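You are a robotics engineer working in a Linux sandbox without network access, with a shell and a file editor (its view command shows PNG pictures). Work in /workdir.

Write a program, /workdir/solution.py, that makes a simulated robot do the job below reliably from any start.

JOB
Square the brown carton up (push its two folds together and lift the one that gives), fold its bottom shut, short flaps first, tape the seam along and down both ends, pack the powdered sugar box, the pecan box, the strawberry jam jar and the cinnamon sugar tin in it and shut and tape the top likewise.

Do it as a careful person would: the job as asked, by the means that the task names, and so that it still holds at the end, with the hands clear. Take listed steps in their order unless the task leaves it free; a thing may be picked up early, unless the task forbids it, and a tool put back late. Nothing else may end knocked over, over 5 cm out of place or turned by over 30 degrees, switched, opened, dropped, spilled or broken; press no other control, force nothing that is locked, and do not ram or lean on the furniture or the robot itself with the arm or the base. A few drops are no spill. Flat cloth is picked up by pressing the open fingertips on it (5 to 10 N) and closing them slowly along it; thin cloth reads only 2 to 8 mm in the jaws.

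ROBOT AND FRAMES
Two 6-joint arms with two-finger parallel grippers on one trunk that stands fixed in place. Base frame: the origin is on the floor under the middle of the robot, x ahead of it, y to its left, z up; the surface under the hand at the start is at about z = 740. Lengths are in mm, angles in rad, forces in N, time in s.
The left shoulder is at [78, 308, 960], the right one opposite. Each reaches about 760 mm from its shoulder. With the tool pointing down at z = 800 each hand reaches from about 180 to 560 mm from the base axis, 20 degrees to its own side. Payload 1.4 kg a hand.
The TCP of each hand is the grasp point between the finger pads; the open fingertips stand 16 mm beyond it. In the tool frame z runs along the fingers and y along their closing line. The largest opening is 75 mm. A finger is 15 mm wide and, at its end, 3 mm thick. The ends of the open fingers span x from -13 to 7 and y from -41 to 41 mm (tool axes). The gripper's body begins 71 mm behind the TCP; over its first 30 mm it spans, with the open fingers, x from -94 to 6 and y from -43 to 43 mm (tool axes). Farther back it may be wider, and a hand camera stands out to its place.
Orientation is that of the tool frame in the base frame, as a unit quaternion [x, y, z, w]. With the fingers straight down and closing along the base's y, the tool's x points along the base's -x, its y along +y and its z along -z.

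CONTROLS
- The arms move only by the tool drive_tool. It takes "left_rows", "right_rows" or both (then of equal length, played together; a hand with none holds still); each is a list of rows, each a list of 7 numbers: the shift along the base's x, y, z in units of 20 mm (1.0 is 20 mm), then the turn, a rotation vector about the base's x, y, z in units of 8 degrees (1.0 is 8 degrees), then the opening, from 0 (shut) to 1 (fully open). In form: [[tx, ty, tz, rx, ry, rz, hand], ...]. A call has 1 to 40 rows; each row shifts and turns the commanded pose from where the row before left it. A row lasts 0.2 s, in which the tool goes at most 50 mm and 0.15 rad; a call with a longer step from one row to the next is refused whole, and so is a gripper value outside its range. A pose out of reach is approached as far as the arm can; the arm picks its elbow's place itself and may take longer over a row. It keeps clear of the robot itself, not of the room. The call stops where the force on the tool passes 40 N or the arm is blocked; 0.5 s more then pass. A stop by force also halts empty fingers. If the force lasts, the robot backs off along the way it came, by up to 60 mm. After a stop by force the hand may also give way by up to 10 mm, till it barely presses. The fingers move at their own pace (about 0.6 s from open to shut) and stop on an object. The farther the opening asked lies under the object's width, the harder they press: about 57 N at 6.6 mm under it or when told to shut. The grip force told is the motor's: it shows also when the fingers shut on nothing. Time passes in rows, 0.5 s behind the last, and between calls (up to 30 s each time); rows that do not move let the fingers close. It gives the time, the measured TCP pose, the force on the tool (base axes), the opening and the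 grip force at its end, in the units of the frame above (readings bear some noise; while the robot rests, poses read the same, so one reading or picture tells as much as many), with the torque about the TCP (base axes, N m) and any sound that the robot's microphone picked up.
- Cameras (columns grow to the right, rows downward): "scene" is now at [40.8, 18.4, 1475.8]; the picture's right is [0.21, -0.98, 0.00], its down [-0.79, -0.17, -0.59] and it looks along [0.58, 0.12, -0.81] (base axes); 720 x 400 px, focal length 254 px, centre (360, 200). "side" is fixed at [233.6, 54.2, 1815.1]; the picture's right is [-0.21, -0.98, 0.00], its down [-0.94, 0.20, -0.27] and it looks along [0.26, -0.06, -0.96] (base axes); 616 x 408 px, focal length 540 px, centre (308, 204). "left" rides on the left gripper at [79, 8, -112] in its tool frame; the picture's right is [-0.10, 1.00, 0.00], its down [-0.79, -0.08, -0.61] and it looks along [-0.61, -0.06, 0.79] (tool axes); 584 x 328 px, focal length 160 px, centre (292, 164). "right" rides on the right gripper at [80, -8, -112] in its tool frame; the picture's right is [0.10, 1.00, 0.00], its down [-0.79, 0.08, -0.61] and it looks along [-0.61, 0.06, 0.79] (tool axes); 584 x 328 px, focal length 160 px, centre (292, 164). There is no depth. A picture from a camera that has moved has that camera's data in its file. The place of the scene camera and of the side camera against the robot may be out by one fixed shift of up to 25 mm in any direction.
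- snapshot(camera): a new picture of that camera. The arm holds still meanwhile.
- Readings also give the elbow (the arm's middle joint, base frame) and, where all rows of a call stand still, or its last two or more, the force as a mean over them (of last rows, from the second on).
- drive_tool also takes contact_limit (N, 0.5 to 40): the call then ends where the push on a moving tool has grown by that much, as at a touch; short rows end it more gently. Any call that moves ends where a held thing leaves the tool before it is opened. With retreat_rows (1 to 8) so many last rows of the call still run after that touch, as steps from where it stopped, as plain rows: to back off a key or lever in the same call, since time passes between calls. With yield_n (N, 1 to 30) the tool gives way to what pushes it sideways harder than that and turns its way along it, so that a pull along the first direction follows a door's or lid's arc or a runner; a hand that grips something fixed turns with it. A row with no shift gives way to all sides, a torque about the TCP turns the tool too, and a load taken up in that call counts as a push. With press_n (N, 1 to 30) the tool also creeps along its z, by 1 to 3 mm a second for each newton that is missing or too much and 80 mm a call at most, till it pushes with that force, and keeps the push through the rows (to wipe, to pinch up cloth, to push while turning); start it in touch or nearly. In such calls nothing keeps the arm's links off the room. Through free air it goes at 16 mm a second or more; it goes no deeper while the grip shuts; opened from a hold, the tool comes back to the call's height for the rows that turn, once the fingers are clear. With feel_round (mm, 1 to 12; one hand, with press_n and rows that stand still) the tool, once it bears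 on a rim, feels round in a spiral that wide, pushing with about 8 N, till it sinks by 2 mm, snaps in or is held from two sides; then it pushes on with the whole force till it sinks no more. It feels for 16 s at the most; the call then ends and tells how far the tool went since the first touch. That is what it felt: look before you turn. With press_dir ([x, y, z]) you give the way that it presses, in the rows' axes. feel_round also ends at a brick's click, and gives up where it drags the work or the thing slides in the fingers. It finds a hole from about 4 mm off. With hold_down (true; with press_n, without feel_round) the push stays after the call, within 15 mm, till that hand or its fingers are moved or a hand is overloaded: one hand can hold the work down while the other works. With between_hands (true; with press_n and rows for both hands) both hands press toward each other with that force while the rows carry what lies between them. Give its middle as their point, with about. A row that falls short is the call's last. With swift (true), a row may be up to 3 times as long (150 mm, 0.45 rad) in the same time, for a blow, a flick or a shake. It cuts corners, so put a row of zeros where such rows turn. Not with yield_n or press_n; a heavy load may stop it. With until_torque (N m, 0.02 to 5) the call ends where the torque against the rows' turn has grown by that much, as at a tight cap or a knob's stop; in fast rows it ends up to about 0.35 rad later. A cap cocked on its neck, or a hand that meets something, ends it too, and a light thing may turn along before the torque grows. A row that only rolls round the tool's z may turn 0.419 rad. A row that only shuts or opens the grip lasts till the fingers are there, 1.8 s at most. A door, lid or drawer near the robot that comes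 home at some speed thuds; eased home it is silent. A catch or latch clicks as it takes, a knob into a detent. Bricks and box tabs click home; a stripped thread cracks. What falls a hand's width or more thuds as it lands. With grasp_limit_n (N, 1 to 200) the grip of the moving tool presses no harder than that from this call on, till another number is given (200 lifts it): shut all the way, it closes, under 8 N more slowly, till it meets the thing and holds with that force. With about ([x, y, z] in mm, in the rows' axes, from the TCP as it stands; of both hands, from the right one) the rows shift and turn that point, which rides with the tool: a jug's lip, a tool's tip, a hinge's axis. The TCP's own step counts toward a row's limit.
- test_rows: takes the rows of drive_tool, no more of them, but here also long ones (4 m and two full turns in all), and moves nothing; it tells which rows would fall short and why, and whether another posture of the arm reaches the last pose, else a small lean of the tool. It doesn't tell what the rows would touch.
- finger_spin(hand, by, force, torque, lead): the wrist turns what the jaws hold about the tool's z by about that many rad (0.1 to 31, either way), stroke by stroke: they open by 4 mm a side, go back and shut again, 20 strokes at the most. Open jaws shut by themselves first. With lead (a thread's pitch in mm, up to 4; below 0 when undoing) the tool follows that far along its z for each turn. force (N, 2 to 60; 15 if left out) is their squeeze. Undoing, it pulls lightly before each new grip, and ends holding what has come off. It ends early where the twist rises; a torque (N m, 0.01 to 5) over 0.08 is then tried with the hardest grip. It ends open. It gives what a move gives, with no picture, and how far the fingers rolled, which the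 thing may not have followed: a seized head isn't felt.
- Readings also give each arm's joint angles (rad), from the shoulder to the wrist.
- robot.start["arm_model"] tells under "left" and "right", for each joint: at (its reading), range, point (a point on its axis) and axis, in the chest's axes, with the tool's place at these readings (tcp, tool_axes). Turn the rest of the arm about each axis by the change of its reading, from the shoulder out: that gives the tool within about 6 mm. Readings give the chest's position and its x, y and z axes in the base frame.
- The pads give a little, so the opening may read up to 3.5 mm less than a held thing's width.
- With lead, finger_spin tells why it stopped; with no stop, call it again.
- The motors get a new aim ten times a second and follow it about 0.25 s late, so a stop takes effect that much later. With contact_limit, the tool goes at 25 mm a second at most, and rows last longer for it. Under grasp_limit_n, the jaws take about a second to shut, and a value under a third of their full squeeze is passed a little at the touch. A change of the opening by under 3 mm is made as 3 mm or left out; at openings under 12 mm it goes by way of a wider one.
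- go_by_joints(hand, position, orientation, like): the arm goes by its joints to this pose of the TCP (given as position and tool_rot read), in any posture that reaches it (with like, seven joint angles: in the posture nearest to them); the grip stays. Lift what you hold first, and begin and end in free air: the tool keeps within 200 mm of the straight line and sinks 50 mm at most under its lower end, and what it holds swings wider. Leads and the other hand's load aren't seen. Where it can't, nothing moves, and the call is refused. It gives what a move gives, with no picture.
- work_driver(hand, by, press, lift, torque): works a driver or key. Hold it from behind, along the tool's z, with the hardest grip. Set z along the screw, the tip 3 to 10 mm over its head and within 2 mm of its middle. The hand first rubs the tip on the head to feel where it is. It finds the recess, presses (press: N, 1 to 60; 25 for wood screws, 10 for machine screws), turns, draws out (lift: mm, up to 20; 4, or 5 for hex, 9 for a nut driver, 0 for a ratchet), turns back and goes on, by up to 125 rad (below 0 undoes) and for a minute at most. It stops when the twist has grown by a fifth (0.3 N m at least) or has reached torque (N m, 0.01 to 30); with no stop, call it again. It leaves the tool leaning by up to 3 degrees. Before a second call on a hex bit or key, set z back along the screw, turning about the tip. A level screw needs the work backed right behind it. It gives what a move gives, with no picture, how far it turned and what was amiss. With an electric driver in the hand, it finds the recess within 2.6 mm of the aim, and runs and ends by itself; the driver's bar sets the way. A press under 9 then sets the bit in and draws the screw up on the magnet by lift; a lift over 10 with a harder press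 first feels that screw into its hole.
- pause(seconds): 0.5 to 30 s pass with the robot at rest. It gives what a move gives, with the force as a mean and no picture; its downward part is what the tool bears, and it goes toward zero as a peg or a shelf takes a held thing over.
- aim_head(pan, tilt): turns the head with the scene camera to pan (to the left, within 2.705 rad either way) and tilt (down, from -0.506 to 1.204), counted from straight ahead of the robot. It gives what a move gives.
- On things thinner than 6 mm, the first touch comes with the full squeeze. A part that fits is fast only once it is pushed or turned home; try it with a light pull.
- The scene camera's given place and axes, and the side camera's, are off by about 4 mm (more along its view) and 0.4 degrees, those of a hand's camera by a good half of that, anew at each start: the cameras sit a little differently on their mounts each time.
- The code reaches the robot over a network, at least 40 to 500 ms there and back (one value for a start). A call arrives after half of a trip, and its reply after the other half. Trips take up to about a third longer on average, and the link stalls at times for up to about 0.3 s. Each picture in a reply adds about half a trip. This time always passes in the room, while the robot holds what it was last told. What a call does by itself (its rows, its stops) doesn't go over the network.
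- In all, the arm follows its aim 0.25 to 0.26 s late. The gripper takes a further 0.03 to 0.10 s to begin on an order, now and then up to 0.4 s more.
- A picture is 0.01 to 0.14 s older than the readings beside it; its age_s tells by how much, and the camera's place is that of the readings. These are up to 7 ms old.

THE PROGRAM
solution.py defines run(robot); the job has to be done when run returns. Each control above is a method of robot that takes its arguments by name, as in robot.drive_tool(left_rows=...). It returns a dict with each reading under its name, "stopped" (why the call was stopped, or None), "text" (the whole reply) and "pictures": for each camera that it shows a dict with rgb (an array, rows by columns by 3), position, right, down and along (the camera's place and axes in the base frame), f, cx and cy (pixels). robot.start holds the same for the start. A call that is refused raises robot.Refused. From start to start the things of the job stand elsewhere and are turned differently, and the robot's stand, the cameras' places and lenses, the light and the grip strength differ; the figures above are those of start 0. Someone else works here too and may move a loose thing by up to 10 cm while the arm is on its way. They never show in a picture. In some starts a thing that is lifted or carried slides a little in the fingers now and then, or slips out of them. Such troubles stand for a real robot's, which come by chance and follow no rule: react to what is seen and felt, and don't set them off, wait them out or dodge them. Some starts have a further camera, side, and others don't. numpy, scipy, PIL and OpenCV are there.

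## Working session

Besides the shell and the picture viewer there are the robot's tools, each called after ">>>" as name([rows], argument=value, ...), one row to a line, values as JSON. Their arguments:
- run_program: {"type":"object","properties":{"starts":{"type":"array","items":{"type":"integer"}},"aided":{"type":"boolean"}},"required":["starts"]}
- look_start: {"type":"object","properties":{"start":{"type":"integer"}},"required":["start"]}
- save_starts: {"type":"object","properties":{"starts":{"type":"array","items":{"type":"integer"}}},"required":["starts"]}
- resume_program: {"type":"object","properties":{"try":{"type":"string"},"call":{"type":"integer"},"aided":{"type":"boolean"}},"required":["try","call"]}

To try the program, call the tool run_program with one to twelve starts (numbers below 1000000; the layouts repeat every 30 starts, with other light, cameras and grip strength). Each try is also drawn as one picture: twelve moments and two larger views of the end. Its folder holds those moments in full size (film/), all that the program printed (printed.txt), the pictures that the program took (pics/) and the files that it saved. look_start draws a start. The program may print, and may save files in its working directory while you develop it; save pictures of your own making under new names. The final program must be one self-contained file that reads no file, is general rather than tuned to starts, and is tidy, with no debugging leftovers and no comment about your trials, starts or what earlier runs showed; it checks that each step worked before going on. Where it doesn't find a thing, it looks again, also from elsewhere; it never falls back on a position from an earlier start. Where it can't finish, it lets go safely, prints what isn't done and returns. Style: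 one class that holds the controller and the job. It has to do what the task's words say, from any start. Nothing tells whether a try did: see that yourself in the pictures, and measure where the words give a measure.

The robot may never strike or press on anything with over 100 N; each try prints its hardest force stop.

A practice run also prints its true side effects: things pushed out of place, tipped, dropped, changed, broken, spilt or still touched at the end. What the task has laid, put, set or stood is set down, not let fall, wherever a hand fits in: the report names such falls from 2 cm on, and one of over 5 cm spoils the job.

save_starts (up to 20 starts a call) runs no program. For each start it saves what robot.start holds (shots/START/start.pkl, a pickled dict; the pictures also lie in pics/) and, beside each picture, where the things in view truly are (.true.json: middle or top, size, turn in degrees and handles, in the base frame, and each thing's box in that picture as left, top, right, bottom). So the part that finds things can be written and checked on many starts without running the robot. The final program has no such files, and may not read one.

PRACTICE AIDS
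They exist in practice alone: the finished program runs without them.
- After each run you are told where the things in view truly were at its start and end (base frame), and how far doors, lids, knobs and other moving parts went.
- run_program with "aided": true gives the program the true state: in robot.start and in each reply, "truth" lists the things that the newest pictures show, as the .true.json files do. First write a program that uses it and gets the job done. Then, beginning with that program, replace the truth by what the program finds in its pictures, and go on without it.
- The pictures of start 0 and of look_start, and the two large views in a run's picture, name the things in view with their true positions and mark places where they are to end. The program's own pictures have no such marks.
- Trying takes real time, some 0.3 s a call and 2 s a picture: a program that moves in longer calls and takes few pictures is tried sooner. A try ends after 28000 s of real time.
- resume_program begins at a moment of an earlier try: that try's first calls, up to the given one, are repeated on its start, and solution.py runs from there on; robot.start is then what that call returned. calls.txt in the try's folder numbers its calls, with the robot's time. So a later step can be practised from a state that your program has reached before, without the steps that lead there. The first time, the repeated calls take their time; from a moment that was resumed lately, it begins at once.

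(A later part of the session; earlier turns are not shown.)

>>> run_program(starts=[1051,1054,1057,1060,1063,1066,1069,1072,1075,1078])

```text
start 1051: the program ran to its end; ended at 1659 s after 923 calls; force stops 0; side effects: none; picture: runs/126_start1051/film.png
truly, at the start (base frame, mm): powdered sugar box middle [651.0, 267.0, 762.0], turned 153.0 degrees; brown carton inside top [460.0, -92.0, 813.0], turned -116.0 degrees; pecan box middle [566.0, 311.0, 760.0], turned 153.0 degrees; strawberry jam jar middle [607.0, 180.0, 766.0], turned 153.0 degrees; cinnamon sugar tin middle [521.0, 223.0, 764.0], turned 153.0 degrees; brown carton back bottom flap middle [360.0, -199.0, 751.0], turned to 0.0 degrees (shut 90.0, open 0.0); brown carton right bottom flap middle [350.0, -228.0, 744.0], turned to -0.0 degrees (shut 90.0, open 0.0); brown carton front bottom flap middle [422.0, -74.0, 742.0], turned to 0.0 degrees (shut 90.0, open 0.0); brown carton left bottom flap middle [439.0, -49.0, 748.0], turned to 0.0 degrees (shut 90.0, open 0.0); yellow napkin middle [486.0, 599.0, 764.0], its own corners [[453.0, 629.0, 741.0], [474.0, 481.0, 745.0], [515.0, 625.0, 799.0], [494.0, 723.0, 729.0]], 22% lying open; brown carton back wall middle [442.0, -240.0, 751.0], turned to 178.0 degrees (shut 90.0, open 0.0); brown carton left wall middle [517.0, -87.0, 748.0], turned to 2.0 degrees (shut 90.0, open 0.0); brown carton back top flap middle [524.0, -280.0, 751.0], turned to 0.0 degrees (shut 90.0, open 0.0); brown carton front top flap middle [586.0, -155.0, 742.0], turned to 0.0 degrees (shut 90.0, open 0.0); brown carton left top flap middle [596.0, -126.0, 748.0], turned to 0.0 degrees (shut 90.0, open 0.0)
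truly, at the end (base frame, mm): brown carton middle [495.0, -185.0, 797.0], turned -58.0 degrees; powdered sugar box middle [424.0, -283.0, 765.0], turned -149.0 degrees; brown carton inside top [434.0, -223.0, 748.0], turned -58.0 degrees; pecan box middle [376.0, -206.0, 763.0], turned -146.0 degrees; strawberry jam jar middle [460.0, -225.0, 768.0], turned 153.0 degrees; cinnamon sugar tin middle [424.0, -178.0, 767.0], turned -29.0 degrees; brown carton back top flap middle [400.0, -237.0, 853.0], turned to 89.9 degrees (shut 90.0, open 0.0); brown carton right top flap middle [469.0, -276.0, 849.0], turned to 89.7 degrees (shut 90.0, open 0.0); brown carton back wall middle [370.0, -256.0, 797.0], turned to 87.9 degrees (shut 90.0, open 0.0); brown carton right wall middle [486.0, -307.0, 797.0], turned to 92.1 degrees (shut 90.0, open 0.0); red tape gun middle [481.0, -540.0, 769.0], turned 18.0 degrees; brown carton front top flap middle [464.0, -204.0, 853.0], turned to 90.1 degrees (shut 90.0, open 0.0); brown carton left top flap middle [396.0, -165.0, 849.0], turned to 89.7 degrees (shut 90.0, open 0.0); yellow napkin middle [486.0, 599.0, 764.0], its own corners [[453.0, 629.0, 741.0], [474.0, 481.0, 745.0], [515.0, 625.0, 799.0], [494.0, 723.0, 729.0]], 22% lying open; brown carton back bottom flap middle [400.0, -237.0, 742.0], turned to 90.0 degrees (shut 90.0, open 0.0); brown carton left wall middle [378.0, -134.0, 797.0], turned to 92.1 degrees (shut 90.0, open 0.0)
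truly, parts that move: brown carton back bottom flap turns from 90 (shut) to 0 (open) degrees: 0 at the start, -1.6 to 90.4 on the way, 90 at the end; brown carton right bottom flap turns from 90 (shut) to 0 (open) degrees: -0 at the start, -0 to 158.7 on the way, 89.7 at the end; brown carton front bottom flap turns from 90 (shut) to 0 (open) degrees: 0 at the start, -1.7 to 90.4 on the way, 90 at the end; brown carton left bottom flap turns from 90 (shut) to 0 (open) degrees: 0 at the start, -0.1 to 157.8 on the way, 89.7 at the end; brown carton back wall turns from 90 (shut) to 0 (open) degrees: 178 at the start, 45 to 178 on the way, 87.9 at the end; brown carton left wall turns from 90 (shut) to 0 (open) degrees: 2 at the start, 2 to 135 on the way, 92.1 at the end; brown carton back top flap turns from 90 (shut) to 0 (open) degrees: 0 at the start, -2.9 to 90.4 on the way, 89.9 at the end; brown carton front top flap turns from 90 (shut) to 0 (open) degrees: 0 at the start, -2.8 to 90.4 on the way, 90.1 at the end
Trouble with "pack the things": the cinnamon sugar tin has been moved
The carton is packed, and taped at both ends.

start 1054: the program ran to its end; ended at 1611 s after 893 calls; force stops 0; side effects: none; picture: runs/126_start1054/film.png
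truly, at the start (base frame, mm): brown carton middle [471.0, -225.0, 742.0], turned -74.0 degrees; powdered sugar box middle [432.0, 3.0, 762.0], turned -3.0 degrees; brown carton inside top [423.0, -239.0, 813.0], turned -74.0 degrees; pecan box middle [528.0, -2.0, 760.0], turned -3.0 degrees; strawberry jam jar middle [437.0, 101.0, 766.0], turned -3.0 degrees; cinnamon sugar tin middle [533.0, 96.0, 764.0], turned -3.0 degrees; brown carton left bottom flap middle [379.0, -220.0, 748.0], turned to 0.0 degrees (shut 90.0, open 0.0); brown carton front bottom flap middle [383.0, -250.0, 742.0], turned to 0.0 degrees (shut 90.0, open 0.0); brown carton left wall middle [463.0, -196.0, 748.0], turned to 2.0 degrees (shut 90.0, open 0.0); yellow napkin middle [486.0, 449.0, 764.0], its own corners [[453.0, 479.0, 741.0], [474.0, 331.0, 745.0], [515.0, 475.0, 799.0], [494.0, 573.0, 729.0]], 22% lying open; brown carton back bottom flap middle [421.0, -385.0, 751.0], turned to 0.0 degrees (shut 90.0, open 0.0); brown carton back wall middle [509.0, -360.0, 751.0], turned to 178.0 degrees (shut 90.0, open 0.0); brown carton left top flap middle [547.0, -172.0, 748.0], turned to 0.0 degrees (shut 90.0, open 0.0); brown carton front top flap middle [559.0, -200.0, 742.0], turned to 0.0 degrees (shut 90.0, open 0.0); brown carton back top flap middle [597.0, -335.0, 751.0], turned to 0.0 degrees (shut 90.0, open 0.0); toppings tray middle [483.0, 49.0, 746.0], turned -3.0 degrees
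truly, at the end (base frame, mm): brown carton middle [506.0, -186.0, 797.0], turned -62.0 degrees; powdered sugar box middle [438.0, -276.0, 765.0], turned 26.0 degrees; brown carton inside top [443.0, -219.0, 748.0], turned -62.0 degrees; pecan box middle [382.0, -184.0, 763.0], turned -149.0 degrees; strawberry jam jar middle [481.0, -247.0, 769.0], turned -10.0 degrees; cinnamon sugar tin middle [438.0, -173.0, 767.0], turned 167.0 degrees; brown carton right top flap middle [473.0, -278.0, 849.0], turned to 89.7 degrees (shut 90.0, open 0.0); brown carton back top flap middle [411.0, -236.0, 853.0], turned to 89.9 degrees (shut 90.0, open 0.0); brown carton back wall middle [379.0, -253.0, 797.0], turned to 90.1 degrees (shut 90.0, open 0.0); brown carton right wall middle [490.0, -310.0, 797.0], turned to 89.9 degrees (shut 90.0, open 0.0); yellow napkin middle [486.0, 449.0, 764.0], its own corners [[453.0, 479.0, 741.0], [474.0, 331.0, 745.0], [515.0, 475.0, 799.0], [494.0, 573.0, 729.0]], 22% lying open; brown carton front top flap middle [475.0, -203.0, 853.0], turned to 90.0 degrees (shut 90.0, open 0.0); brown carton left top flap middle [412.0, -161.0, 849.0], turned to 89.7 degrees (shut 90.0, open 0.0); brown carton back bottom flap middle [411.0, -236.0, 742.0], turned to 90.0 degrees (shut 90.0, open 0.0); red tape gun middle [513.0, -630.0, 769.0], turned 6.0 degrees; brown carton left wall middle [395.0, -129.0, 797.0], turned to 89.9 degrees (shut 90.0, open 0.0)
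truly, parts that move: brown carton left bottom flap turns from 90 (shut) to 0 (open) degrees: 0 at the start, 0 to 153.7 on the way, 89.7 at the end; brown carton front bottom flap turns from 90 (shut) to 0 (open) degrees: 0 at the start, -2.2 to 90.3 on the way, 89.9 at the end; brown carton left wall turns from 90 (shut) to 0 (open) degrees: 2 at the start, 2 to 135 on the way, 89.9 at the end; brown carton back bottom flap turns from 90 (shut) to 0 (open) degrees: 0 at the start, -3.7 to 90.3 on the way, 90 at the end; brown carton back wall turns from 90 (shut) to 0 (open) degrees: 178 at the start, 45 to 178 on the way, 90.1 at the end; brown carton left top flap turns from 90 (shut) to 0 (open) degrees: 0 at the start, 0 to 144 on the way, 89.7 at the end; brown carton front top flap turns from 90 (shut) to 0 (open) degrees: 0 at the start, -1.4 to 90.3 on the way, 90 at the end; brown carton back top flap turns from 90 (shut) to 0 (open) degrees: 0 at the start, 0 to 90.3 on the way, 89.9 at the end
The carton is packed, and taped at both ends.

start 1057: the program ran to its end; ended at 1815 s after 876 calls; force stops 0; side effects: none; picture: runs/126_start1057/film.png
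truly, at the start (base frame, mm): brown carton middle [530.0, -87.0, 742.0], turned -92.0 degrees; powdered sugar box middle [538.0, 199.0, 762.0], turned 151.0 degrees; brown carton inside top [481.0, -85.0, 813.0], turned -92.0 degrees; pecan box middle [454.0, 244.0, 760.0], turned 151.0 degrees; strawberry jam jar middle [491.0, 112.0, 766.0], turned 151.0 degrees; cinnamon sugar tin middle [407.0, 158.0, 764.0], turned 151.0 degrees; brown carton front bottom flap middle [439.0, -83.0, 742.0], turned to 0.0 degrees (shut 90.0, open 0.0); brown carton left bottom flap middle [444.0, -53.0, 748.0], turned to 0.0 degrees (shut 90.0, open 0.0); brown carton back bottom flap middle [433.0, -223.0, 751.0], turned to 0.0 degrees (shut 90.0, open 0.0); yellow napkin middle [536.0, 599.0, 764.0], its own corners [[503.0, 629.0, 741.0], [524.0, 481.0, 745.0], [565.0, 625.0, 799.0], [544.0, 723.0, 729.0]], 22% lying open; brown carton left wall middle [531.0, -57.0, 748.0], turned to 2.0 degrees (shut 90.0, open 0.0); brown carton back wall middle [524.0, -227.0, 751.0], turned to 178.0 degrees (shut 90.0, open 0.0); brown carton left top flap middle [619.0, -60.0, 748.0], turned to 0.0 degrees (shut 90.0, open 0.0); brown carton front top flap middle [621.0, -91.0, 742.0], turned to 0.0 degrees (shut 90.0, open 0.0); brown carton back top flap middle [616.0, -230.0, 751.0], turned to 0.0 degrees (shut 90.0, open 0.0); toppings tray middle [473.0, 179.0, 746.0], turned 151.0 degrees
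truly, at the end (base frame, mm): brown carton middle [484.0, -192.0, 797.0], turned -58.0 degrees; powdered sugar box middle [420.0, -295.0, 765.0], turned -149.0 degrees; pecan box middle [365.0, -212.0, 763.0], turned -145.0 degrees; strawberry jam jar middle [462.0, -253.0, 769.0], turned -126.0 degrees; cinnamon sugar tin middle [415.0, -182.0, 767.0], turned 12.0 degrees; brown carton back top flap middle [389.0, -245.0, 853.0], turned to 89.9 degrees (shut 90.0, open 0.0); brown carton right top flap middle [458.0, -284.0, 849.0], turned to 89.7 degrees (shut 90.0, open 0.0); brown carton back wall middle [359.0, -264.0, 797.0], turned to 87.8 degrees (shut 90.0, open 0.0); brown carton right wall middle [475.0, -315.0, 797.0], turned to 92.2 degrees (shut 90.0, open 0.0); brown carton front top flap middle [453.0, -211.0, 853.0], turned to 90.0 degrees (shut 90.0, open 0.0); brown carton left top flap middle [385.0, -173.0, 849.0], turned to 89.7 degrees (shut 90.0, open 0.0); brown carton back bottom flap middle [389.0, -245.0, 742.0], turned to 90.0 degrees (shut 90.0, open 0.0); red tape gun middle [531.0, -481.0, 769.0], turned 15.0 degrees; yellow napkin middle [536.0, 599.0, 764.0], its own corners [[503.0, 629.0, 741.0], [524.0, 481.0, 745.0], [565.0, 625.0, 799.0], [544.0, 723.0, 729.0]], 22% lying open; brown carton left wall middle [367.0, -142.0, 797.0], turned to 92.2 degrees (shut 90.0, open 0.0); brown carton front bottom flap middle [453.0, -211.0, 742.0], turned to 89.9 degrees (shut 90.0, open 0.0)
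truly, parts that move: brown carton front bottom flap turns from 90 (shut) to 0 (open) degrees: 0 at the start, -1.5 to 90.4 on the way, 89.9 at the end; brown carton left bottom flap turns from 90 (shut) to 0 (open) degrees: 0 at the start, 0 to 153.5 on the way, 89.7 at the end; brown carton back bottom flap turns from 90 (shut) to 0 (open) degrees: 0 at the start, -3.5 to 90.4 on the way, 90 at the end; brown carton left wall turns from 90 (shut) to 0 (open) degrees: 2 at the start, 2 to 135 on the way, 92.2 at the end; brown carton back wall turns from 90 (shut) to 0 (open) degrees: 178 at the start, 45 to 178 on the way, 87.8 at the end; brown carton left top flap turns from 90 (shut) to 0 (open) degrees: 0 at the start, -0.8 to 146 on the way, 89.7 at the end; brown carton front top flap turns from 90 (shut) to 0 (open) degrees: 0 at the start, -1.1 to 90.4 on the way, 90 at the end; brown carton back top flap turns from 90 (shut) to 0 (open) degrees: 0 at the start, -2.8 to 90.3 on the way, 89.9 at the end
Trouble with "pack the things": the pecan box has been moved
The carton is packed, and taped at both ends.

start 1060: the program ran to its end; ended at 1819 s after 906 calls; force stops 0; side effects: none; picture: runs/126_start1060/film.png
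truly, at the start (base frame, mm): brown carton middle [451.0, -147.0, 742.0], turned -108.0 degrees; powdered sugar box middle [366.0, 246.0, 762.0], turned -118.0 degrees; brown carton inside top [404.0, -132.0, 813.0], turned -108.0 degrees; pecan box middle [321.0, 162.0, 760.0], turned -118.0 degrees; strawberry jam jar middle [453.0, 200.0, 766.0], turned -118.0 degrees; cinnamon sugar tin middle [407.0, 115.0, 764.0], turned -118.0 degrees; brown carton left bottom flap middle [377.0, -91.0, 748.0], turned to 0.0 degrees (shut 90.0, open 0.0); brown carton front bottom flap middle [364.0, -119.0, 742.0], turned to 0.0 degrees (shut 90.0, open 0.0); brown carton back bottom flap middle [321.0, -252.0, 751.0], turned to 0.0 degrees (shut 90.0, open 0.0); brown carton left wall middle [461.0, -118.0, 748.0], turned to 2.0 degrees (shut 90.0, open 0.0); brown carton back wall middle [408.0, -280.0, 751.0], turned to 178.0 degrees (shut 90.0, open 0.0); yellow napkin middle [436.0, 549.0, 764.0], its own corners [[403.0, 579.0, 741.0], [424.0, 431.0, 745.0], [465.0, 575.0, 799.0], [444.0, 673.0, 729.0]], 22% lying open; brown carton left top flap middle [544.0, -146.0, 748.0], turned to 0.0 degrees (shut 90.0, open 0.0); brown carton front top flap middle [538.0, -175.0, 742.0], turned to 0.0 degrees (shut 90.0, open 0.0); brown carton back top flap middle [495.0, -308.0, 751.0], turned to 0.0 degrees (shut 90.0, open 0.0); toppings tray middle [386.0, 181.0, 746.0], turned -118.0 degrees
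truly, at the end (base frame, mm): brown carton middle [494.0, -177.0, 797.0], turned -62.0 degrees; powdered sugar box middle [424.0, -279.0, 765.0], turned 24.0 degrees; brown carton inside top [430.0, -210.0, 748.0], turned -62.0 degrees; pecan box middle [375.0, -182.0, 763.0], turned -151.0 degrees; strawberry jam jar middle [464.0, -242.0, 769.0], turned -82.0 degrees; cinnamon sugar tin middle [427.0, -167.0, 767.0], turned 98.0 degrees; brown carton right top flap middle [461.0, -271.0, 849.0], turned to 89.7 degrees (shut 90.0, open 0.0); brown carton back top flap middle [400.0, -230.0, 853.0], turned to 89.9 degrees (shut 90.0, open 0.0); brown carton back wall middle [369.0, -247.0, 797.0], turned to 91.8 degrees (shut 90.0, open 0.0); brown carton right wall middle [478.0, -302.0, 797.0], turned to 88.2 degrees (shut 90.0, open 0.0); yellow napkin middle [436.0, 549.0, 764.0], its own corners [[403.0, 579.0, 741.0], [424.0, 431.0, 745.0], [465.0, 575.0, 799.0], [444.0, 673.0, 729.0]], 22% lying open; red tape gun middle [449.0, -587.0, 769.0], turned -4.0 degrees; brown carton front top flap middle [462.0, -193.0, 853.0], turned to 90.1 degrees (shut 90.0, open 0.0); brown carton left top flap middle [401.0, -153.0, 849.0], turned to 89.7 degrees (shut 90.0, open 0.0); brown carton back bottom flap middle [400.0, -230.0, 742.0], turned to 90.0 degrees (shut 90.0, open 0.0); toppings tray middle [386.0, 181.0, 746.0], turned -118.0 degrees
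truly, parts that move: brown carton left bottom flap turns from 90 (shut) to 0 (open) degrees: 0 at the start, -0.1 to 157.9 on the way, 89.7 at the end; brown carton front bottom flap turns from 90 (shut) to 0 (open) degrees: 0 at the start, -1.5 to 90.4 on the way, 90 at the end; brown carton back bottom flap turns from 90 (shut) to 0 (open) degrees: 0 at the start, -1.5 to 90.4 on the way, 90 at the end; brown carton left wall turns from 90 (shut) to 0 (open) degrees: 2 at the start, 2 to 135 on the way, 88.2 at the end; brown carton back wall turns from 90 (shut) to 0 (open) degrees: 178 at the start, 45 to 178 on the way, 91.8 at the end; brown carton left top flap turns from 90 (shut) to 0 (open) degrees: 0 at the start, -0.7 to 151.7 on the way, 89.7 at the end; brown carton front top flap turns from 90 (shut) to 0 (open) degrees: 0 at the start, -2.1 to 90.4 on the way, 90.1 at the end; brown carton back top flap turns from 90 (shut) to 0 (open) degrees: 0 at the start, -1 to 90.4 on the way, 89.9 at the end
Trouble with "fold the long bottom flaps": stopped in row 12 (right hand): the held thing left the tool
The carton is packed, and taped at both ends.

start 1063: the program ran to its end; ended at 1934 s after 902 calls; force stops 0; side effects: none; picture: runs/126_start1063/film.png
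truly, at the start (base frame, mm): brown carton middle [404.0, -111.0, 742.0], turned -104.0 degrees; powdered sugar box middle [419.0, 269.0, 762.0], turned -179.0 degrees; brown carton inside top [356.0, -98.0, 813.0], turned -104.0 degrees; pecan box middle [323.0, 267.0, 760.0], turned -179.0 degrees; strawberry jam jar middle [420.0, 171.0, 766.0], turned -179.0 degrees; cinnamon sugar tin middle [324.0, 169.0, 764.0], turned -179.0 degrees; brown carton left bottom flap middle [326.0, -60.0, 748.0], turned to 0.0 degrees (shut 90.0, open 0.0); brown carton front bottom flap middle [315.0, -88.0, 742.0], turned to 0.0 degrees (shut 90.0, open 0.0); brown carton left wall middle [411.0, -81.0, 748.0], turned to 2.0 degrees (shut 90.0, open 0.0); brown carton back bottom flap middle [281.0, -224.0, 751.0], turned to 0.0 degrees (shut 90.0, open 0.0); brown carton back wall middle [369.0, -246.0, 751.0], turned to 178.0 degrees (shut 90.0, open 0.0); brown carton left top flap middle [496.0, -103.0, 748.0], turned to 0.0 degrees (shut 90.0, open 0.0); brown carton front top flap middle [492.0, -133.0, 742.0], turned to 0.0 degrees (shut 90.0, open 0.0); brown carton back top flap middle [458.0, -269.0, 751.0], turned to 0.0 degrees (shut 90.0, open 0.0); yellow napkin middle [436.0, 599.0, 764.0], its own corners [[403.0, 629.0, 741.0], [424.0, 481.0, 745.0], [465.0, 625.0, 799.0], [444.0, 723.0, 729.0]], 22% lying open; toppings tray middle [372.0, 220.0, 746.0], turned -179.0 degrees
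truly, at the end (base frame, mm): brown carton middle [488.0, -188.0, 797.0], turned -58.0 degrees; powdered sugar box middle [419.0, -287.0, 765.0], turned -152.0 degrees; pecan box middle [365.0, -197.0, 763.0], turned -148.0 degrees; strawberry jam jar middle [475.0, -241.0, 769.0], turned -141.0 degrees; cinnamon sugar tin middle [422.0, -176.0, 767.0], turned 38.0 degrees; brown carton back top flap middle [394.0, -240.0, 853.0], turned to 89.9 degrees (shut 90.0, open 0.0); brown carton right top flap middle [462.0, -279.0, 849.0], turned to 89.7 degrees (shut 90.0, open 0.0); red tape gun middle [417.0, -539.0, 769.0], turned 23.0 degrees; brown carton back wall middle [363.0, -259.0, 797.0], turned to 87.9 degrees (shut 90.0, open 0.0); brown carton right wall middle [479.0, -310.0, 797.0], turned to 92.1 degrees (shut 90.0, open 0.0); yellow napkin middle [436.0, 599.0, 764.0], its own corners [[403.0, 629.0, 741.0], [424.0, 481.0, 745.0], [465.0, 625.0, 799.0], [444.0, 723.0, 729.0]], 22% lying open; brown carton front top flap middle [458.0, -207.0, 853.0], turned to 90.0 degrees (shut 90.0, open 0.0); brown carton left top flap middle [390.0, -168.0, 849.0], turned to 89.7 degrees (shut 90.0, open 0.0); brown carton back bottom flap middle [394.0, -240.0, 742.0], turned to 90.0 degrees (shut 90.0, open 0.0); toppings tray middle [372.0, 220.0, 746.0], turned -179.0 degrees; brown carton left wall middle [372.0, -137.0, 797.0], turned to 92.1 degrees (shut 90.0, open 0.0)
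truly, parts that move: brown carton left bottom flap turns from 90 (shut) to 0 (open) degrees: 0 at the start, 0 to 154.9 on the way, 89.7 at the end; brown carton front bottom flap turns from 90 (shut) to 0 (open) degrees: 0 at the start, -1.6 to 90.4 on the way, 90 at the end; brown carton left wall turns from 90 (shut) to 0 (open) degrees: 2 at the start, 2 to 135 on the way, 92.1 at the end; brown carton back bottom flap turns from 90 (shut) to 0 (open) degrees: 0 at the start, -2.2 to 90.4 on the way, 90 at the end; brown carton back wall turns from 90 (shut) to 0 (open) degrees: 178 at the start, 45 to 178 on the way, 87.9 at the end; brown carton left top flap turns from 90 (shut) to 0 (open) degrees: 0 at the start, 0 to 149.6 on the way, 89.7 at the end; brown carton front top flap turns from 90 (shut) to 0 (open) degrees: 0 at the start, -2.2 to 90.4 on the way, 90 at the end; brown carton back top flap turns from 90 (shut) to 0 (open) degrees: 0 at the start, -1.6 to 90.4 on the way, 89.9 at the end
Trouble with "pack the things": the powdered sugar box is not where it was
The carton is packed, and taped at both ends.

start 1066: the program ran to its end; ended at 1721 s after 867 calls; force stops 0; side effects: none; picture: runs/126_start1066/film.png
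truly, at the start (base frame, mm): brown carton middle [428.0, -101.0, 742.0], turned -83.0 degrees; powdered sugar box middle [394.0, 249.0, 762.0], turned -34.0 degrees; brown carton inside top [379.0, -106.0, 813.0], turned -83.0 degrees; pecan box middle [473.0, 196.0, 760.0], turned -34.0 degrees; strawberry jam jar middle [448.0, 331.0, 766.0], turned -34.0 degrees; cinnamon sugar tin middle [528.0, 277.0, 764.0], turned -34.0 degrees; brown carton left bottom flap middle [338.0, -81.0, 748.0], turned to 0.0 degrees (shut 90.0, open 0.0); brown carton front bottom flap middle [337.0, -111.0, 742.0], turned to 0.0 degrees (shut 90.0, open 0.0); brown carton left wall middle [425.0, -71.0, 748.0], turned to 2.0 degrees (shut 90.0, open 0.0); brown carton back bottom flap middle [353.0, -250.0, 751.0], turned to 0.0 degrees (shut 90.0, open 0.0); brown carton back wall middle [444.0, -240.0, 751.0], turned to 178.0 degrees (shut 90.0, open 0.0); brown carton left top flap middle [511.0, -61.0, 748.0], turned to 0.0 degrees (shut 90.0, open 0.0); brown carton front top flap middle [519.0, -90.0, 742.0], turned to 0.0 degrees (shut 90.0, open 0.0); brown carton back top flap middle [535.0, -229.0, 751.0], turned to 0.0 degrees (shut 90.0, open 0.0); yellow napkin middle [436.0, 649.0, 764.0], its own corners [[403.0, 679.0, 741.0], [424.0, 531.0, 745.0], [465.0, 675.0, 799.0], [444.0, 773.0, 729.0]], 22% lying open; toppings tray middle [460.0, 262.0, 746.0], turned -34.0 degrees
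truly, at the end (base frame, mm): brown carton middle [490.0, -193.0, 798.0], turned -60.0 degrees; powdered sugar box middle [417.0, -292.0, 765.0], turned 25.0 degrees; pecan box middle [366.0, -205.0, 763.0], turned -145.0 degrees; strawberry jam jar middle [452.0, -242.0, 768.0], turned -32.0 degrees; cinnamon sugar tin middle [418.0, -176.0, 767.0], turned -175.0 degrees; brown carton right top flap middle [461.0, -283.0, 849.0], turned to 89.7 degrees (shut 90.0, open 0.0); brown carton back top flap middle [394.0, -242.0, 853.0], turned to 89.9 degrees (shut 90.0, open 0.0); red tape gun middle [438.0, -477.0, 769.0], turned 15.0 degrees; brown carton back wall middle [363.0, -260.0, 797.0], turned to 87.8 degrees (shut 90.0, open 0.0); brown carton right wall middle [478.0, -314.0, 797.0], turned to 92.2 degrees (shut 90.0, open 0.0); brown carton front top flap middle [459.0, -211.0, 853.0], turned to 90.0 degrees (shut 90.0, open 0.0); brown carton left top flap middle [392.0, -170.0, 849.0], turned to 89.7 degrees (shut 90.0, open 0.0); brown carton back bottom flap middle [394.0, -242.0, 742.0], turned to 90.0 degrees (shut 90.0, open 0.0); toppings tray middle [460.0, 262.0, 746.0], turned -34.0 degrees; yellow napkin middle [436.0, 649.0, 764.0], its own corners [[403.0, 679.0, 741.0], [424.0, 531.0, 745.0], [465.0, 675.0, 799.0], [444.0, 773.0, 729.0]], 22% lying open; brown carton left wall middle [375.0, -138.0, 797.0], turned to 92.2 degrees (shut 90.0, open 0.0)
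truly, parts that move: brown carton left bottom flap turns from 90 (shut) to 0 (open) degrees: 0 at the start, 0 to 155.2 on the way, 89.7 at the end; brown carton front bottom flap turns from 90 (shut) to 0 (open) degrees: 0 at the start, -1.5 to 90.4 on the way, 89.9 at the end; brown carton left wall turns from 90 (shut) to 0 (open) degrees: 2 at the start, 2 to 135 on the way, 92.2 at the end; brown carton back bottom flap turns from 90 (shut) to 0 (open) degrees: 0 at the start, -3.4 to 90.4 on the way, 90 at the end; brown carton back wall turns from 90 (shut) to 0 (open) degrees: 178 at the start, 45 to 178 on the way, 87.8 at the end; brown carton left top flap turns from 90 (shut) to 0 (open) degrees: 0 at the start, -0.9 to 149.7 on the way, 89.7 at the end; brown carton front top flap turns from 90 (shut) to 0 (open) degrees: 0 at the start, -1.1 to 90.4 on the way, 90 at the end; brown carton back top flap turns from 90 (shut) to 0 (open) degrees: 0 at the start, -1.9 to 90.3 on the way, 89.9 at the end
The carton is packed, and taped at both ends.

start 1069: the program ran to its end; ended at 1654 s after 865 calls; force stops 0; side effects: none; picture: runs/126_start1069/film.png
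truly, at the start (base frame, mm): brown carton middle [495.0, -154.0, 742.0], turned -116.0 degrees; powdered sugar box middle [467.0, 254.0, 762.0], turned -145.0 degrees; brown carton inside top [451.0, -132.0, 813.0], turned -116.0 degrees; pecan box middle [388.0, 199.0, 760.0], turned -145.0 degrees; strawberry jam jar middle [523.0, 173.0, 766.0], turned -145.0 degrees; cinnamon sugar tin middle [444.0, 119.0, 764.0], turned -145.0 degrees; brown carton front bottom flap middle [414.0, -113.0, 742.0], turned to 0.0 degrees (shut 90.0, open 0.0); brown carton left bottom flap middle [430.0, -88.0, 748.0], turned to 0.0 degrees (shut 90.0, open 0.0); brown carton back bottom flap middle [351.0, -239.0, 751.0], turned to 0.0 degrees (shut 90.0, open 0.0); brown carton right bottom flap middle [341.0, -267.0, 744.0], turned to -0.0 degrees (shut 90.0, open 0.0); brown carton left wall middle [509.0, -127.0, 748.0], turned to 2.0 degrees (shut 90.0, open 0.0); brown carton back wall middle [433.0, -279.0, 751.0], turned to 178.0 degrees (shut 90.0, open 0.0); yellow napkin middle [486.0, 549.0, 764.0], its own corners [[453.0, 579.0, 741.0], [474.0, 431.0, 745.0], [515.0, 575.0, 799.0], [494.0, 673.0, 729.0]], 22% lying open; brown carton left top flap middle [587.0, -166.0, 748.0], turned to 0.0 degrees (shut 90.0, open 0.0); brown carton front top flap middle [577.0, -195.0, 742.0], turned to 0.0 degrees (shut 90.0, open 0.0); brown carton back top flap middle [515.0, -320.0, 751.0], turned to 0.0 degrees (shut 90.0, open 0.0)
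truly, at the end (base frame, mm): brown carton middle [491.0, -175.0, 797.0], turned -61.0 degrees; powdered sugar box middle [418.0, -268.0, 765.0], turned 26.0 degrees; brown carton inside top [428.0, -210.0, 748.0], turned -61.0 degrees; pecan box middle [369.0, -186.0, 763.0], turned -147.0 degrees; strawberry jam jar middle [466.0, -240.0, 769.0], turned -149.0 degrees; cinnamon sugar tin middle [422.0, -163.0, 767.0], turned 72.0 degrees; brown carton right top flap middle [461.0, -272.0, 849.0], turned to 89.7 degrees (shut 90.0, open 0.0); brown carton back top flap middle [400.0, -234.0, 853.0], turned to 89.8 degrees (shut 90.0, open 0.0); brown carton back wall middle [369.0, -251.0, 797.0], turned to 92.8 degrees (shut 90.0, open 0.0); brown carton right wall middle [480.0, -302.0, 797.0], turned to 87.2 degrees (shut 90.0, open 0.0); red tape gun middle [469.0, -576.0, 769.0], turned 18.0 degrees; brown carton front top flap middle [460.0, -193.0, 853.0], turned to 90.1 degrees (shut 90.0, open 0.0); yellow napkin middle [486.0, 549.0, 764.0], its own corners [[453.0, 579.0, 741.0], [474.0, 431.0, 745.0], [515.0, 575.0, 799.0], [494.0, 673.0, 729.0]], 22% lying open; brown carton left top flap middle [399.0, -155.0, 849.0], turned to 89.7 degrees (shut 90.0, open 0.0); brown carton back bottom flap middle [400.0, -234.0, 742.0], turned to 90.0 degrees (shut 90.0, open 0.0); brown carton left wall middle [380.0, -125.0, 797.0], turned to 87.2 degrees (shut 90.0, open 0.0)
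truly, parts that move: brown carton front bottom flap turns from 90 (shut) to 0 (open) degrees: 0 at the start, -1.6 to 90.4 on the way, 90 at the end; brown carton left bottom flap turns from 90 (shut) to 0 (open) degrees: 0 at the start, -0.3 to 155.1 on the way, 89.7 at the end; brown carton back bottom flap turns from 90 (shut) to 0 (open) degrees: 0 at the start, -3.3 to 90.3 on the way, 90 at the end; brown carton right bottom flap turns from 90 (shut) to 0 (open) degrees: -0 at the start, -1.5 to 152.8 on the way, 89.7 at the end; brown carton left wall turns from 90 (shut) to 0 (open) degrees: 2 at the start, 2 to 135 on the way, 87.2 at the end; brown carton back wall turns from 90 (shut) to 0 (open) degrees: 178 at the start, 45 to 178 on the way, 92.8 at the end; brown carton left top flap turns from 90 (shut) to 0 (open) degrees: 0 at the start, -0.1 to 147.5 on the way, 89.7 at the end; brown carton front top flap turns from 90 (shut) to 0 (open) degrees: 0 at the start, -1 to 90.4 on the way, 90.1 at the end
The carton is packed, and taped at both ends.

start 1072: the program ran to its end; ended at 1690 s after 918 calls; force stops 0; side effects: none; picture: runs/126_start1072/film.png
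truly, at the start (base frame, mm): brown carton middle [470.0, -240.0, 742.0], turned -97.0 degrees; powdered sugar box middle [599.0, 141.0, 762.0], turned -167.0 degrees; brown carton inside top [421.0, -234.0, 813.0], turned -97.0 degrees; pecan box middle [505.0, 119.0, 760.0], turned -167.0 degrees; strawberry jam jar middle [621.0, 45.0, 766.0], turned -167.0 degrees; cinnamon sugar tin middle [528.0, 23.0, 764.0], turned -167.0 degrees; brown carton front bottom flap middle [380.0, -229.0, 742.0], turned to 0.0 degrees (shut 90.0, open 0.0); brown carton left bottom flap middle [387.0, -200.0, 748.0], turned to 0.0 degrees (shut 90.0, open 0.0); brown carton back bottom flap middle [363.0, -368.0, 751.0], turned to 0.0 degrees (shut 90.0, open 0.0); brown carton left wall middle [474.0, -210.0, 748.0], turned to 2.0 degrees (shut 90.0, open 0.0); yellow napkin middle [486.0, 449.0, 764.0], its own corners [[453.0, 479.0, 741.0], [474.0, 331.0, 745.0], [515.0, 475.0, 799.0], [494.0, 573.0, 729.0]], 22% lying open; brown carton back wall middle [454.0, -379.0, 751.0], turned to 178.0 degrees (shut 90.0, open 0.0); brown carton left top flap middle [561.0, -220.0, 748.0], turned to 0.0 degrees (shut 90.0, open 0.0); brown carton front top flap middle [561.0, -251.0, 742.0], turned to 0.0 degrees (shut 90.0, open 0.0); brown carton back top flap middle [545.0, -389.0, 751.0], turned to 0.0 degrees (shut 90.0, open 0.0)
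truly, at the end (base frame, mm): brown carton middle [486.0, -192.0, 798.0], turned -56.0 degrees; powdered sugar box middle [424.0, -287.0, 765.0], turned -146.0 degrees; brown carton inside top [427.0, -233.0, 748.0], turned -56.0 degrees; pecan box middle [365.0, -211.0, 763.0], turned -141.0 degrees; strawberry jam jar middle [465.0, -257.0, 769.0], turned -165.0 degrees; cinnamon sugar tin middle [412.0, -182.0, 767.0], turned 17.0 degrees; brown carton back top flap middle [394.0, -249.0, 853.0], turned to 89.8 degrees (shut 90.0, open 0.0); brown carton right top flap middle [464.0, -285.0, 849.0], turned to 89.7 degrees (shut 90.0, open 0.0); brown carton back wall middle [364.0, -269.0, 797.0], turned to 87.9 degrees (shut 90.0, open 0.0); brown carton right wall middle [482.0, -315.0, 797.0], turned to 92.1 degrees (shut 90.0, open 0.0); yellow napkin middle [486.0, 449.0, 764.0], its own corners [[453.0, 479.0, 741.0], [474.0, 331.0, 745.0], [515.0, 475.0, 799.0], [494.0, 573.0, 729.0]], 22% lying open; brown carton front top flap middle [457.0, -213.0, 853.0], turned to 90.0 degrees (shut 90.0, open 0.0); brown carton left top flap middle [387.0, -177.0, 849.0], turned to 89.7 degrees (shut 90.0, open 0.0); brown carton back bottom flap middle [394.0, -249.0, 742.0], turned to 89.9 degrees (shut 90.0, open 0.0); brown carton left wall middle [368.0, -146.0, 797.0], turned to 92.1 degrees (shut 90.0, open 0.0); brown carton front bottom flap middle [457.0, -213.0, 742.0], turned to 89.9 degrees (shut 90.0, open 0.0)
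truly, parts that move: brown carton front bottom flap turns from 90 (shut) to 0 (open) degrees: 0 at the start, -1.4 to 90.4 on the way, 89.9 at the end; brown carton left bottom flap turns from 90 (shut) to 0 (open) degrees: 0 at the start, 0 to 156.6 on the way, 89.7 at the end; brown carton back bottom flap turns from 90 (shut) to 0 (open) degrees: 0 at the start, -5.2 to 90.4 on the way, 89.9 at the end; brown carton left wall turns from 90 (shut) to 0 (open) degrees: 2 at the start, 2 to 135 on the way, 92.1 at the end; brown carton back wall turns from 90 (shut) to 0 (open) degrees: 178 at the start, 45 to 178 on the way, 87.9 at the end; brown carton left top flap turns from 90 (shut) to 0 (open) degrees: 0 at the start, -0.3 to 149.3 on the way, 89.7 at the end; brown carton front top flap turns from 90 (shut) to 0 (open) degrees: 0 at the start, -1.2 to 90.4 on the way, 90 at the end; brown carton back top flap turns from 90 (shut) to 0 (open) degrees: 0 at the start, -2.7 to 90.3 on the way, 89.8 at the end
Trouble with "tape the bottom": stopped in row 10 (right hand): the held thing left the tool
The carton is packed, and taped at both ends.

start 1075: the program ran to its end; ended at 1754 s after 838 calls; force stops 0; side effects: none; picture: runs/126_start1075/film.png
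truly, at the start (base frame, mm): brown carton middle [411.0, -289.0, 742.0], turned -85.0 degrees; powdered sugar box middle [385.0, 18.0, 762.0], turned 11.0 degrees; brown carton inside top [362.0, -293.0, 813.0], turned -85.0 degrees; pecan box middle [480.0, 37.0, 760.0], turned 11.0 degrees; strawberry jam jar middle [367.0, 114.0, 766.0], turned 11.0 degrees; cinnamon sugar tin middle [461.0, 133.0, 764.0], turned 11.0 degrees; brown carton left bottom flap middle [321.0, -267.0, 748.0], turned to 0.0 degrees (shut 90.0, open 0.0); brown carton front bottom flap middle [320.0, -297.0, 742.0], turned to 0.0 degrees (shut 90.0, open 0.0); brown carton left wall middle [408.0, -259.0, 748.0], turned to 2.0 degrees (shut 90.0, open 0.0); brown carton back bottom flap middle [333.0, -437.0, 751.0], turned to 0.0 degrees (shut 90.0, open 0.0); yellow napkin middle [436.0, 499.0, 764.0], its own corners [[403.0, 529.0, 741.0], [424.0, 381.0, 745.0], [465.0, 525.0, 799.0], [444.0, 623.0, 729.0]], 22% lying open; brown carton left top flap middle [495.0, -250.0, 748.0], turned to 0.0 degrees (shut 90.0, open 0.0); brown carton back wall middle [424.0, -428.0, 751.0], turned to 178.0 degrees (shut 90.0, open 0.0); brown carton front top flap middle [502.0, -280.0, 742.0], turned to 0.0 degrees (shut 90.0, open 0.0); brown carton back top flap middle [515.0, -419.0, 751.0], turned to 0.0 degrees (shut 90.0, open 0.0); red tape gun middle [420.0, -601.0, 769.0], turned 19.0 degrees
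truly, at the end (base frame, mm): brown carton middle [489.0, -184.0, 797.0], turned -57.0 degrees; powdered sugar box middle [419.0, -282.0, 765.0], turned -149.0 degrees; brown carton inside top [429.0, -224.0, 748.0], turned -57.0 degrees; pecan box middle [364.0, -196.0, 763.0], turned 37.0 degrees; strawberry jam jar middle [462.0, -246.0, 769.0], turned -18.0 degrees; cinnamon sugar tin middle [417.0, -167.0, 767.0], turned -172.0 degrees; brown carton back top flap middle [395.0, -239.0, 853.0], turned to 89.8 degrees (shut 90.0, open 0.0); brown carton right top flap middle [465.0, -276.0, 849.0], turned to 89.7 degrees (shut 90.0, open 0.0); brown carton back wall middle [366.0, -258.0, 797.0], turned to 87.7 degrees (shut 90.0, open 0.0); yellow napkin middle [436.0, 499.0, 764.0], its own corners [[403.0, 529.0, 741.0], [424.0, 381.0, 745.0], [465.0, 525.0, 799.0], [444.0, 623.0, 729.0]], 22% lying open; brown carton right wall middle [483.0, -306.0, 797.0], turned to 92.3 degrees (shut 90.0, open 0.0); red tape gun middle [422.0, -601.0, 769.0], turned 19.0 degrees; brown carton front top flap middle [459.0, -204.0, 853.0], turned to 90.0 degrees (shut 90.0, open 0.0); brown carton left top flap middle [390.0, -167.0, 849.0], turned to 89.7 degrees (shut 90.0, open 0.0); brown carton back bottom flap middle [395.0, -239.0, 742.0], turned to 90.0 degrees (shut 90.0, open 0.0); brown carton left wall middle [371.0, -136.0, 797.0], turned to 92.3 degrees (shut 90.0, open 0.0)
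truly, parts that move: brown carton left bottom flap turns from 90 (shut) to 0 (open) degrees: 0 at the start, -0.1 to 156.2 on the way, 89.7 at the end; brown carton front bottom flap turns from 90 (shut) to 0 (open) degrees: 0 at the start, -1.5 to 90.4 on the way, 90 at the end; brown carton left wall turns from 90 (shut) to 0 (open) degrees: 2 at the start, 2 to 135 on the way, 92.3 at the end; brown carton back bottom flap turns from 90 (shut) to 0 (open) degrees: 0 at the start, -3.4 to 90.4 on the way, 90 at the end; brown carton left top flap turns from 90 (shut) to 0 (open) degrees: 0 at the start, 0 to 146.4 on the way, 89.7 at the end; brown carton back wall turns from 90 (shut) to 0 (open) degrees: 178 at the start, 45 to 178 on the way, 87.7 at the end; brown carton front top flap turns from 90 (shut) to 0 (open) degrees: 0 at the start, -2 to 90.4 on the way, 90 at the end; brown carton back top flap turns from 90 (shut) to 0 (open) degrees: 0 at the start, -1.6 to 90.3 on the way, 89.8 at the end
Trouble with "put the tape gun back": stopped in row 4 (right hand): the held thing left the tool
The carton is packed, and taped at both ends.

start 1078: the program ran to its end; ended at 1716 s after 899 calls; force stops 0; side effects: none; picture: runs/126_start1078/film.png
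truly, at the start (base frame, mm): brown carton middle [405.0, -300.0, 742.0], turned -83.0 degrees; powdered sugar box middle [491.0, -10.0, 762.0], turned 100.0 degrees; brown carton inside top [356.0, -307.0, 813.0], turned -83.0 degrees; pecan box middle [475.0, 85.0, 760.0], turned 100.0 degrees; strawberry jam jar middle [395.0, -27.0, 766.0], turned 100.0 degrees; cinnamon sugar tin middle [378.0, 68.0, 764.0], turned 100.0 degrees; brown carton left bottom flap middle [315.0, -282.0, 748.0], turned to 0.0 degrees (shut 90.0, open 0.0); brown carton front bottom flap middle [315.0, -312.0, 742.0], turned to 0.0 degrees (shut 90.0, open 0.0); brown carton left wall middle [401.0, -270.0, 748.0], turned to 2.0 degrees (shut 90.0, open 0.0); yellow napkin middle [436.0, 499.0, 764.0], its own corners [[403.0, 529.0, 741.0], [424.0, 381.0, 745.0], [465.0, 525.0, 799.0], [444.0, 623.0, 729.0]], 22% lying open; brown carton back bottom flap middle [333.0, -451.0, 751.0], turned to 0.0 degrees (shut 90.0, open 0.0); brown carton left top flap middle [488.0, -259.0, 748.0], turned to 0.0 degrees (shut 90.0, open 0.0); brown carton back wall middle [423.0, -439.0, 751.0], turned to 178.0 degrees (shut 90.0, open 0.0); brown carton front top flap middle [496.0, -288.0, 742.0], turned to 0.0 degrees (shut 90.0, open 0.0); brown carton back top flap middle [514.0, -427.0, 751.0], turned to 0.0 degrees (shut 90.0, open 0.0); toppings tray middle [436.0, 29.0, 746.0], turned 100.0 degrees
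truly, at the end (base frame, mm): brown carton middle [502.0, -184.0, 797.0], turned -58.0 degrees; powdered sugar box middle [430.0, -276.0, 765.0], turned 31.0 degrees; brown carton inside top [442.0, -223.0, 748.0], turned -58.0 degrees; pecan box middle [384.0, -206.0, 763.0], turned -144.0 degrees; strawberry jam jar middle [493.0, -240.0, 769.0], turned -126.0 degrees; cinnamon sugar tin middle [444.0, -162.0, 767.0], turned -109.0 degrees; brown carton back top flap middle [408.0, -237.0, 853.0], turned to 90.0 degrees (shut 90.0, open 0.0); brown carton right top flap middle [477.0, -276.0, 849.0], turned to 89.7 degrees (shut 90.0, open 0.0); yellow napkin middle [436.0, 499.0, 764.0], its own corners [[403.0, 529.0, 741.0], [424.0, 381.0, 745.0], [465.0, 525.0, 799.0], [444.0, 623.0, 729.0]], 22% lying open; brown carton back wall middle [378.0, -257.0, 797.0], turned to 88.0 degrees (shut 90.0, open 0.0); brown carton right wall middle [494.0, -307.0, 797.0], turned to 92.0 degrees (shut 90.0, open 0.0); brown carton front top flap middle [472.0, -203.0, 853.0], turned to 90.0 degrees (shut 90.0, open 0.0); brown carton left top flap middle [404.0, -165.0, 849.0], turned to 89.7 degrees (shut 90.0, open 0.0); brown carton back bottom flap middle [408.0, -237.0, 742.0], turned to 90.0 degrees (shut 90.0, open 0.0); red tape gun middle [484.0, -616.0, 769.0], turned 8.0 degrees; brown carton left wall middle [386.0, -134.0, 797.0], turned to 92.0 degrees (shut 90.0, open 0.0)
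truly, parts that move: brown carton left bottom flap turns from 90 (shut) to 0 (open) degrees: 0 at the start, -0.2 to 156 on the way, 89.7 at the end; brown carton front bottom flap turns from 90 (shut) to 0 (open) degrees: 0 at the start, -1.5 to 90.4 on the way, 89.9 at the end; brown carton left wall turns from 90 (shut) to 0 (open) degrees: 2 at the start, 2 to 135 on the way, 92 at the end; brown carton back bottom flap turns from 90 (shut) to 0 (open) degrees: 0 at the start, -4.3 to 90.4 on the way, 90 at the end; brown carton left top flap turns from 90 (shut) to 0 (open) degrees: 0 at the start, 0 to 145.8 on the way, 89.7 at the end; brown carton back wall turns from 90 (shut) to 0 (open) degrees: 178 at the start, 45 to 178 on the way, 88 at the end; brown carton front top flap turns from 90 (shut) to 0 (open) degrees: 0 at the start, -1.9 to 90.3 on the way, 90 at the end; brown carton back top flap turns from 90 (shut) to 0 (open) degrees: 0 at the start, -2.6 to 90.4 on the way, 90 at the end
Trouble with "pack the things": the powdered sugar box has been moved
The carton is packed, and taped at both ends.
```

```bash
cd /workdir; cmp solution.py solution_126.py && echo same; cat tools/sheet.py; python3 tools/sheet.py 126 1051 1054 1057 1060 1063; cp view/a.png view/s126a.png; python3 tools/sheet.py 126 1066 1069 1072 1075 1078; cp view/a.png view/s126b.png
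```

```text
same
#!/usr/bin/env python3
"""sheet.py run start... : a row per start: last bottom and last top inspection (scene crop, right camera)"""
import sys,json,cv2,numpy as np
sys.path.insert(0,'/workdir/tools'); from insp import pairs
def proj(j,p):
    d=np.array(p)-j['position']; z=d@j['along']; return int(j['cx']+j['f']*(d@j['right'])/z),int(j['cy']+j['f']*(d@j['down'])/z)
rows=[]
for s in sys.argv[2:]:
    P=[p for p in pairs(f'runs/{sys.argv[1]}_start{s}') if p[1]['position'][2]<1010 and p[1]['position'][1]<-400 and p[1]['position'][0]>400 and p[1]['along'][1]>.3]
    gap=int(np.argmax(np.diff([p[0] for p in P]))); row=[]
    for p,z in ((P[gap],900),(P[-1],830)):
        j=json.load(open(p[2][:-3]+'json')); u,v=proj(j,(425,-240,z)); a=cv2.imread(p[2])[v-42:v+48,u-55:u+55]
        row.append(cv2.resize(a,(244,200),interpolation=cv2.INTER_CUBIC))
        b=cv2.imread(p[3]); row.append(cv2.resize(b,(356,200),interpolation=cv2.INTER_AREA)); cv2.putText(row[-2],f'{s} #{p[0]}',(3,14),0,.5,(0,255,255),2)
    rows.append(np.hstack(row))
cv2.imwrite('/workdir/view/a.png',np.vstack(rows))
```

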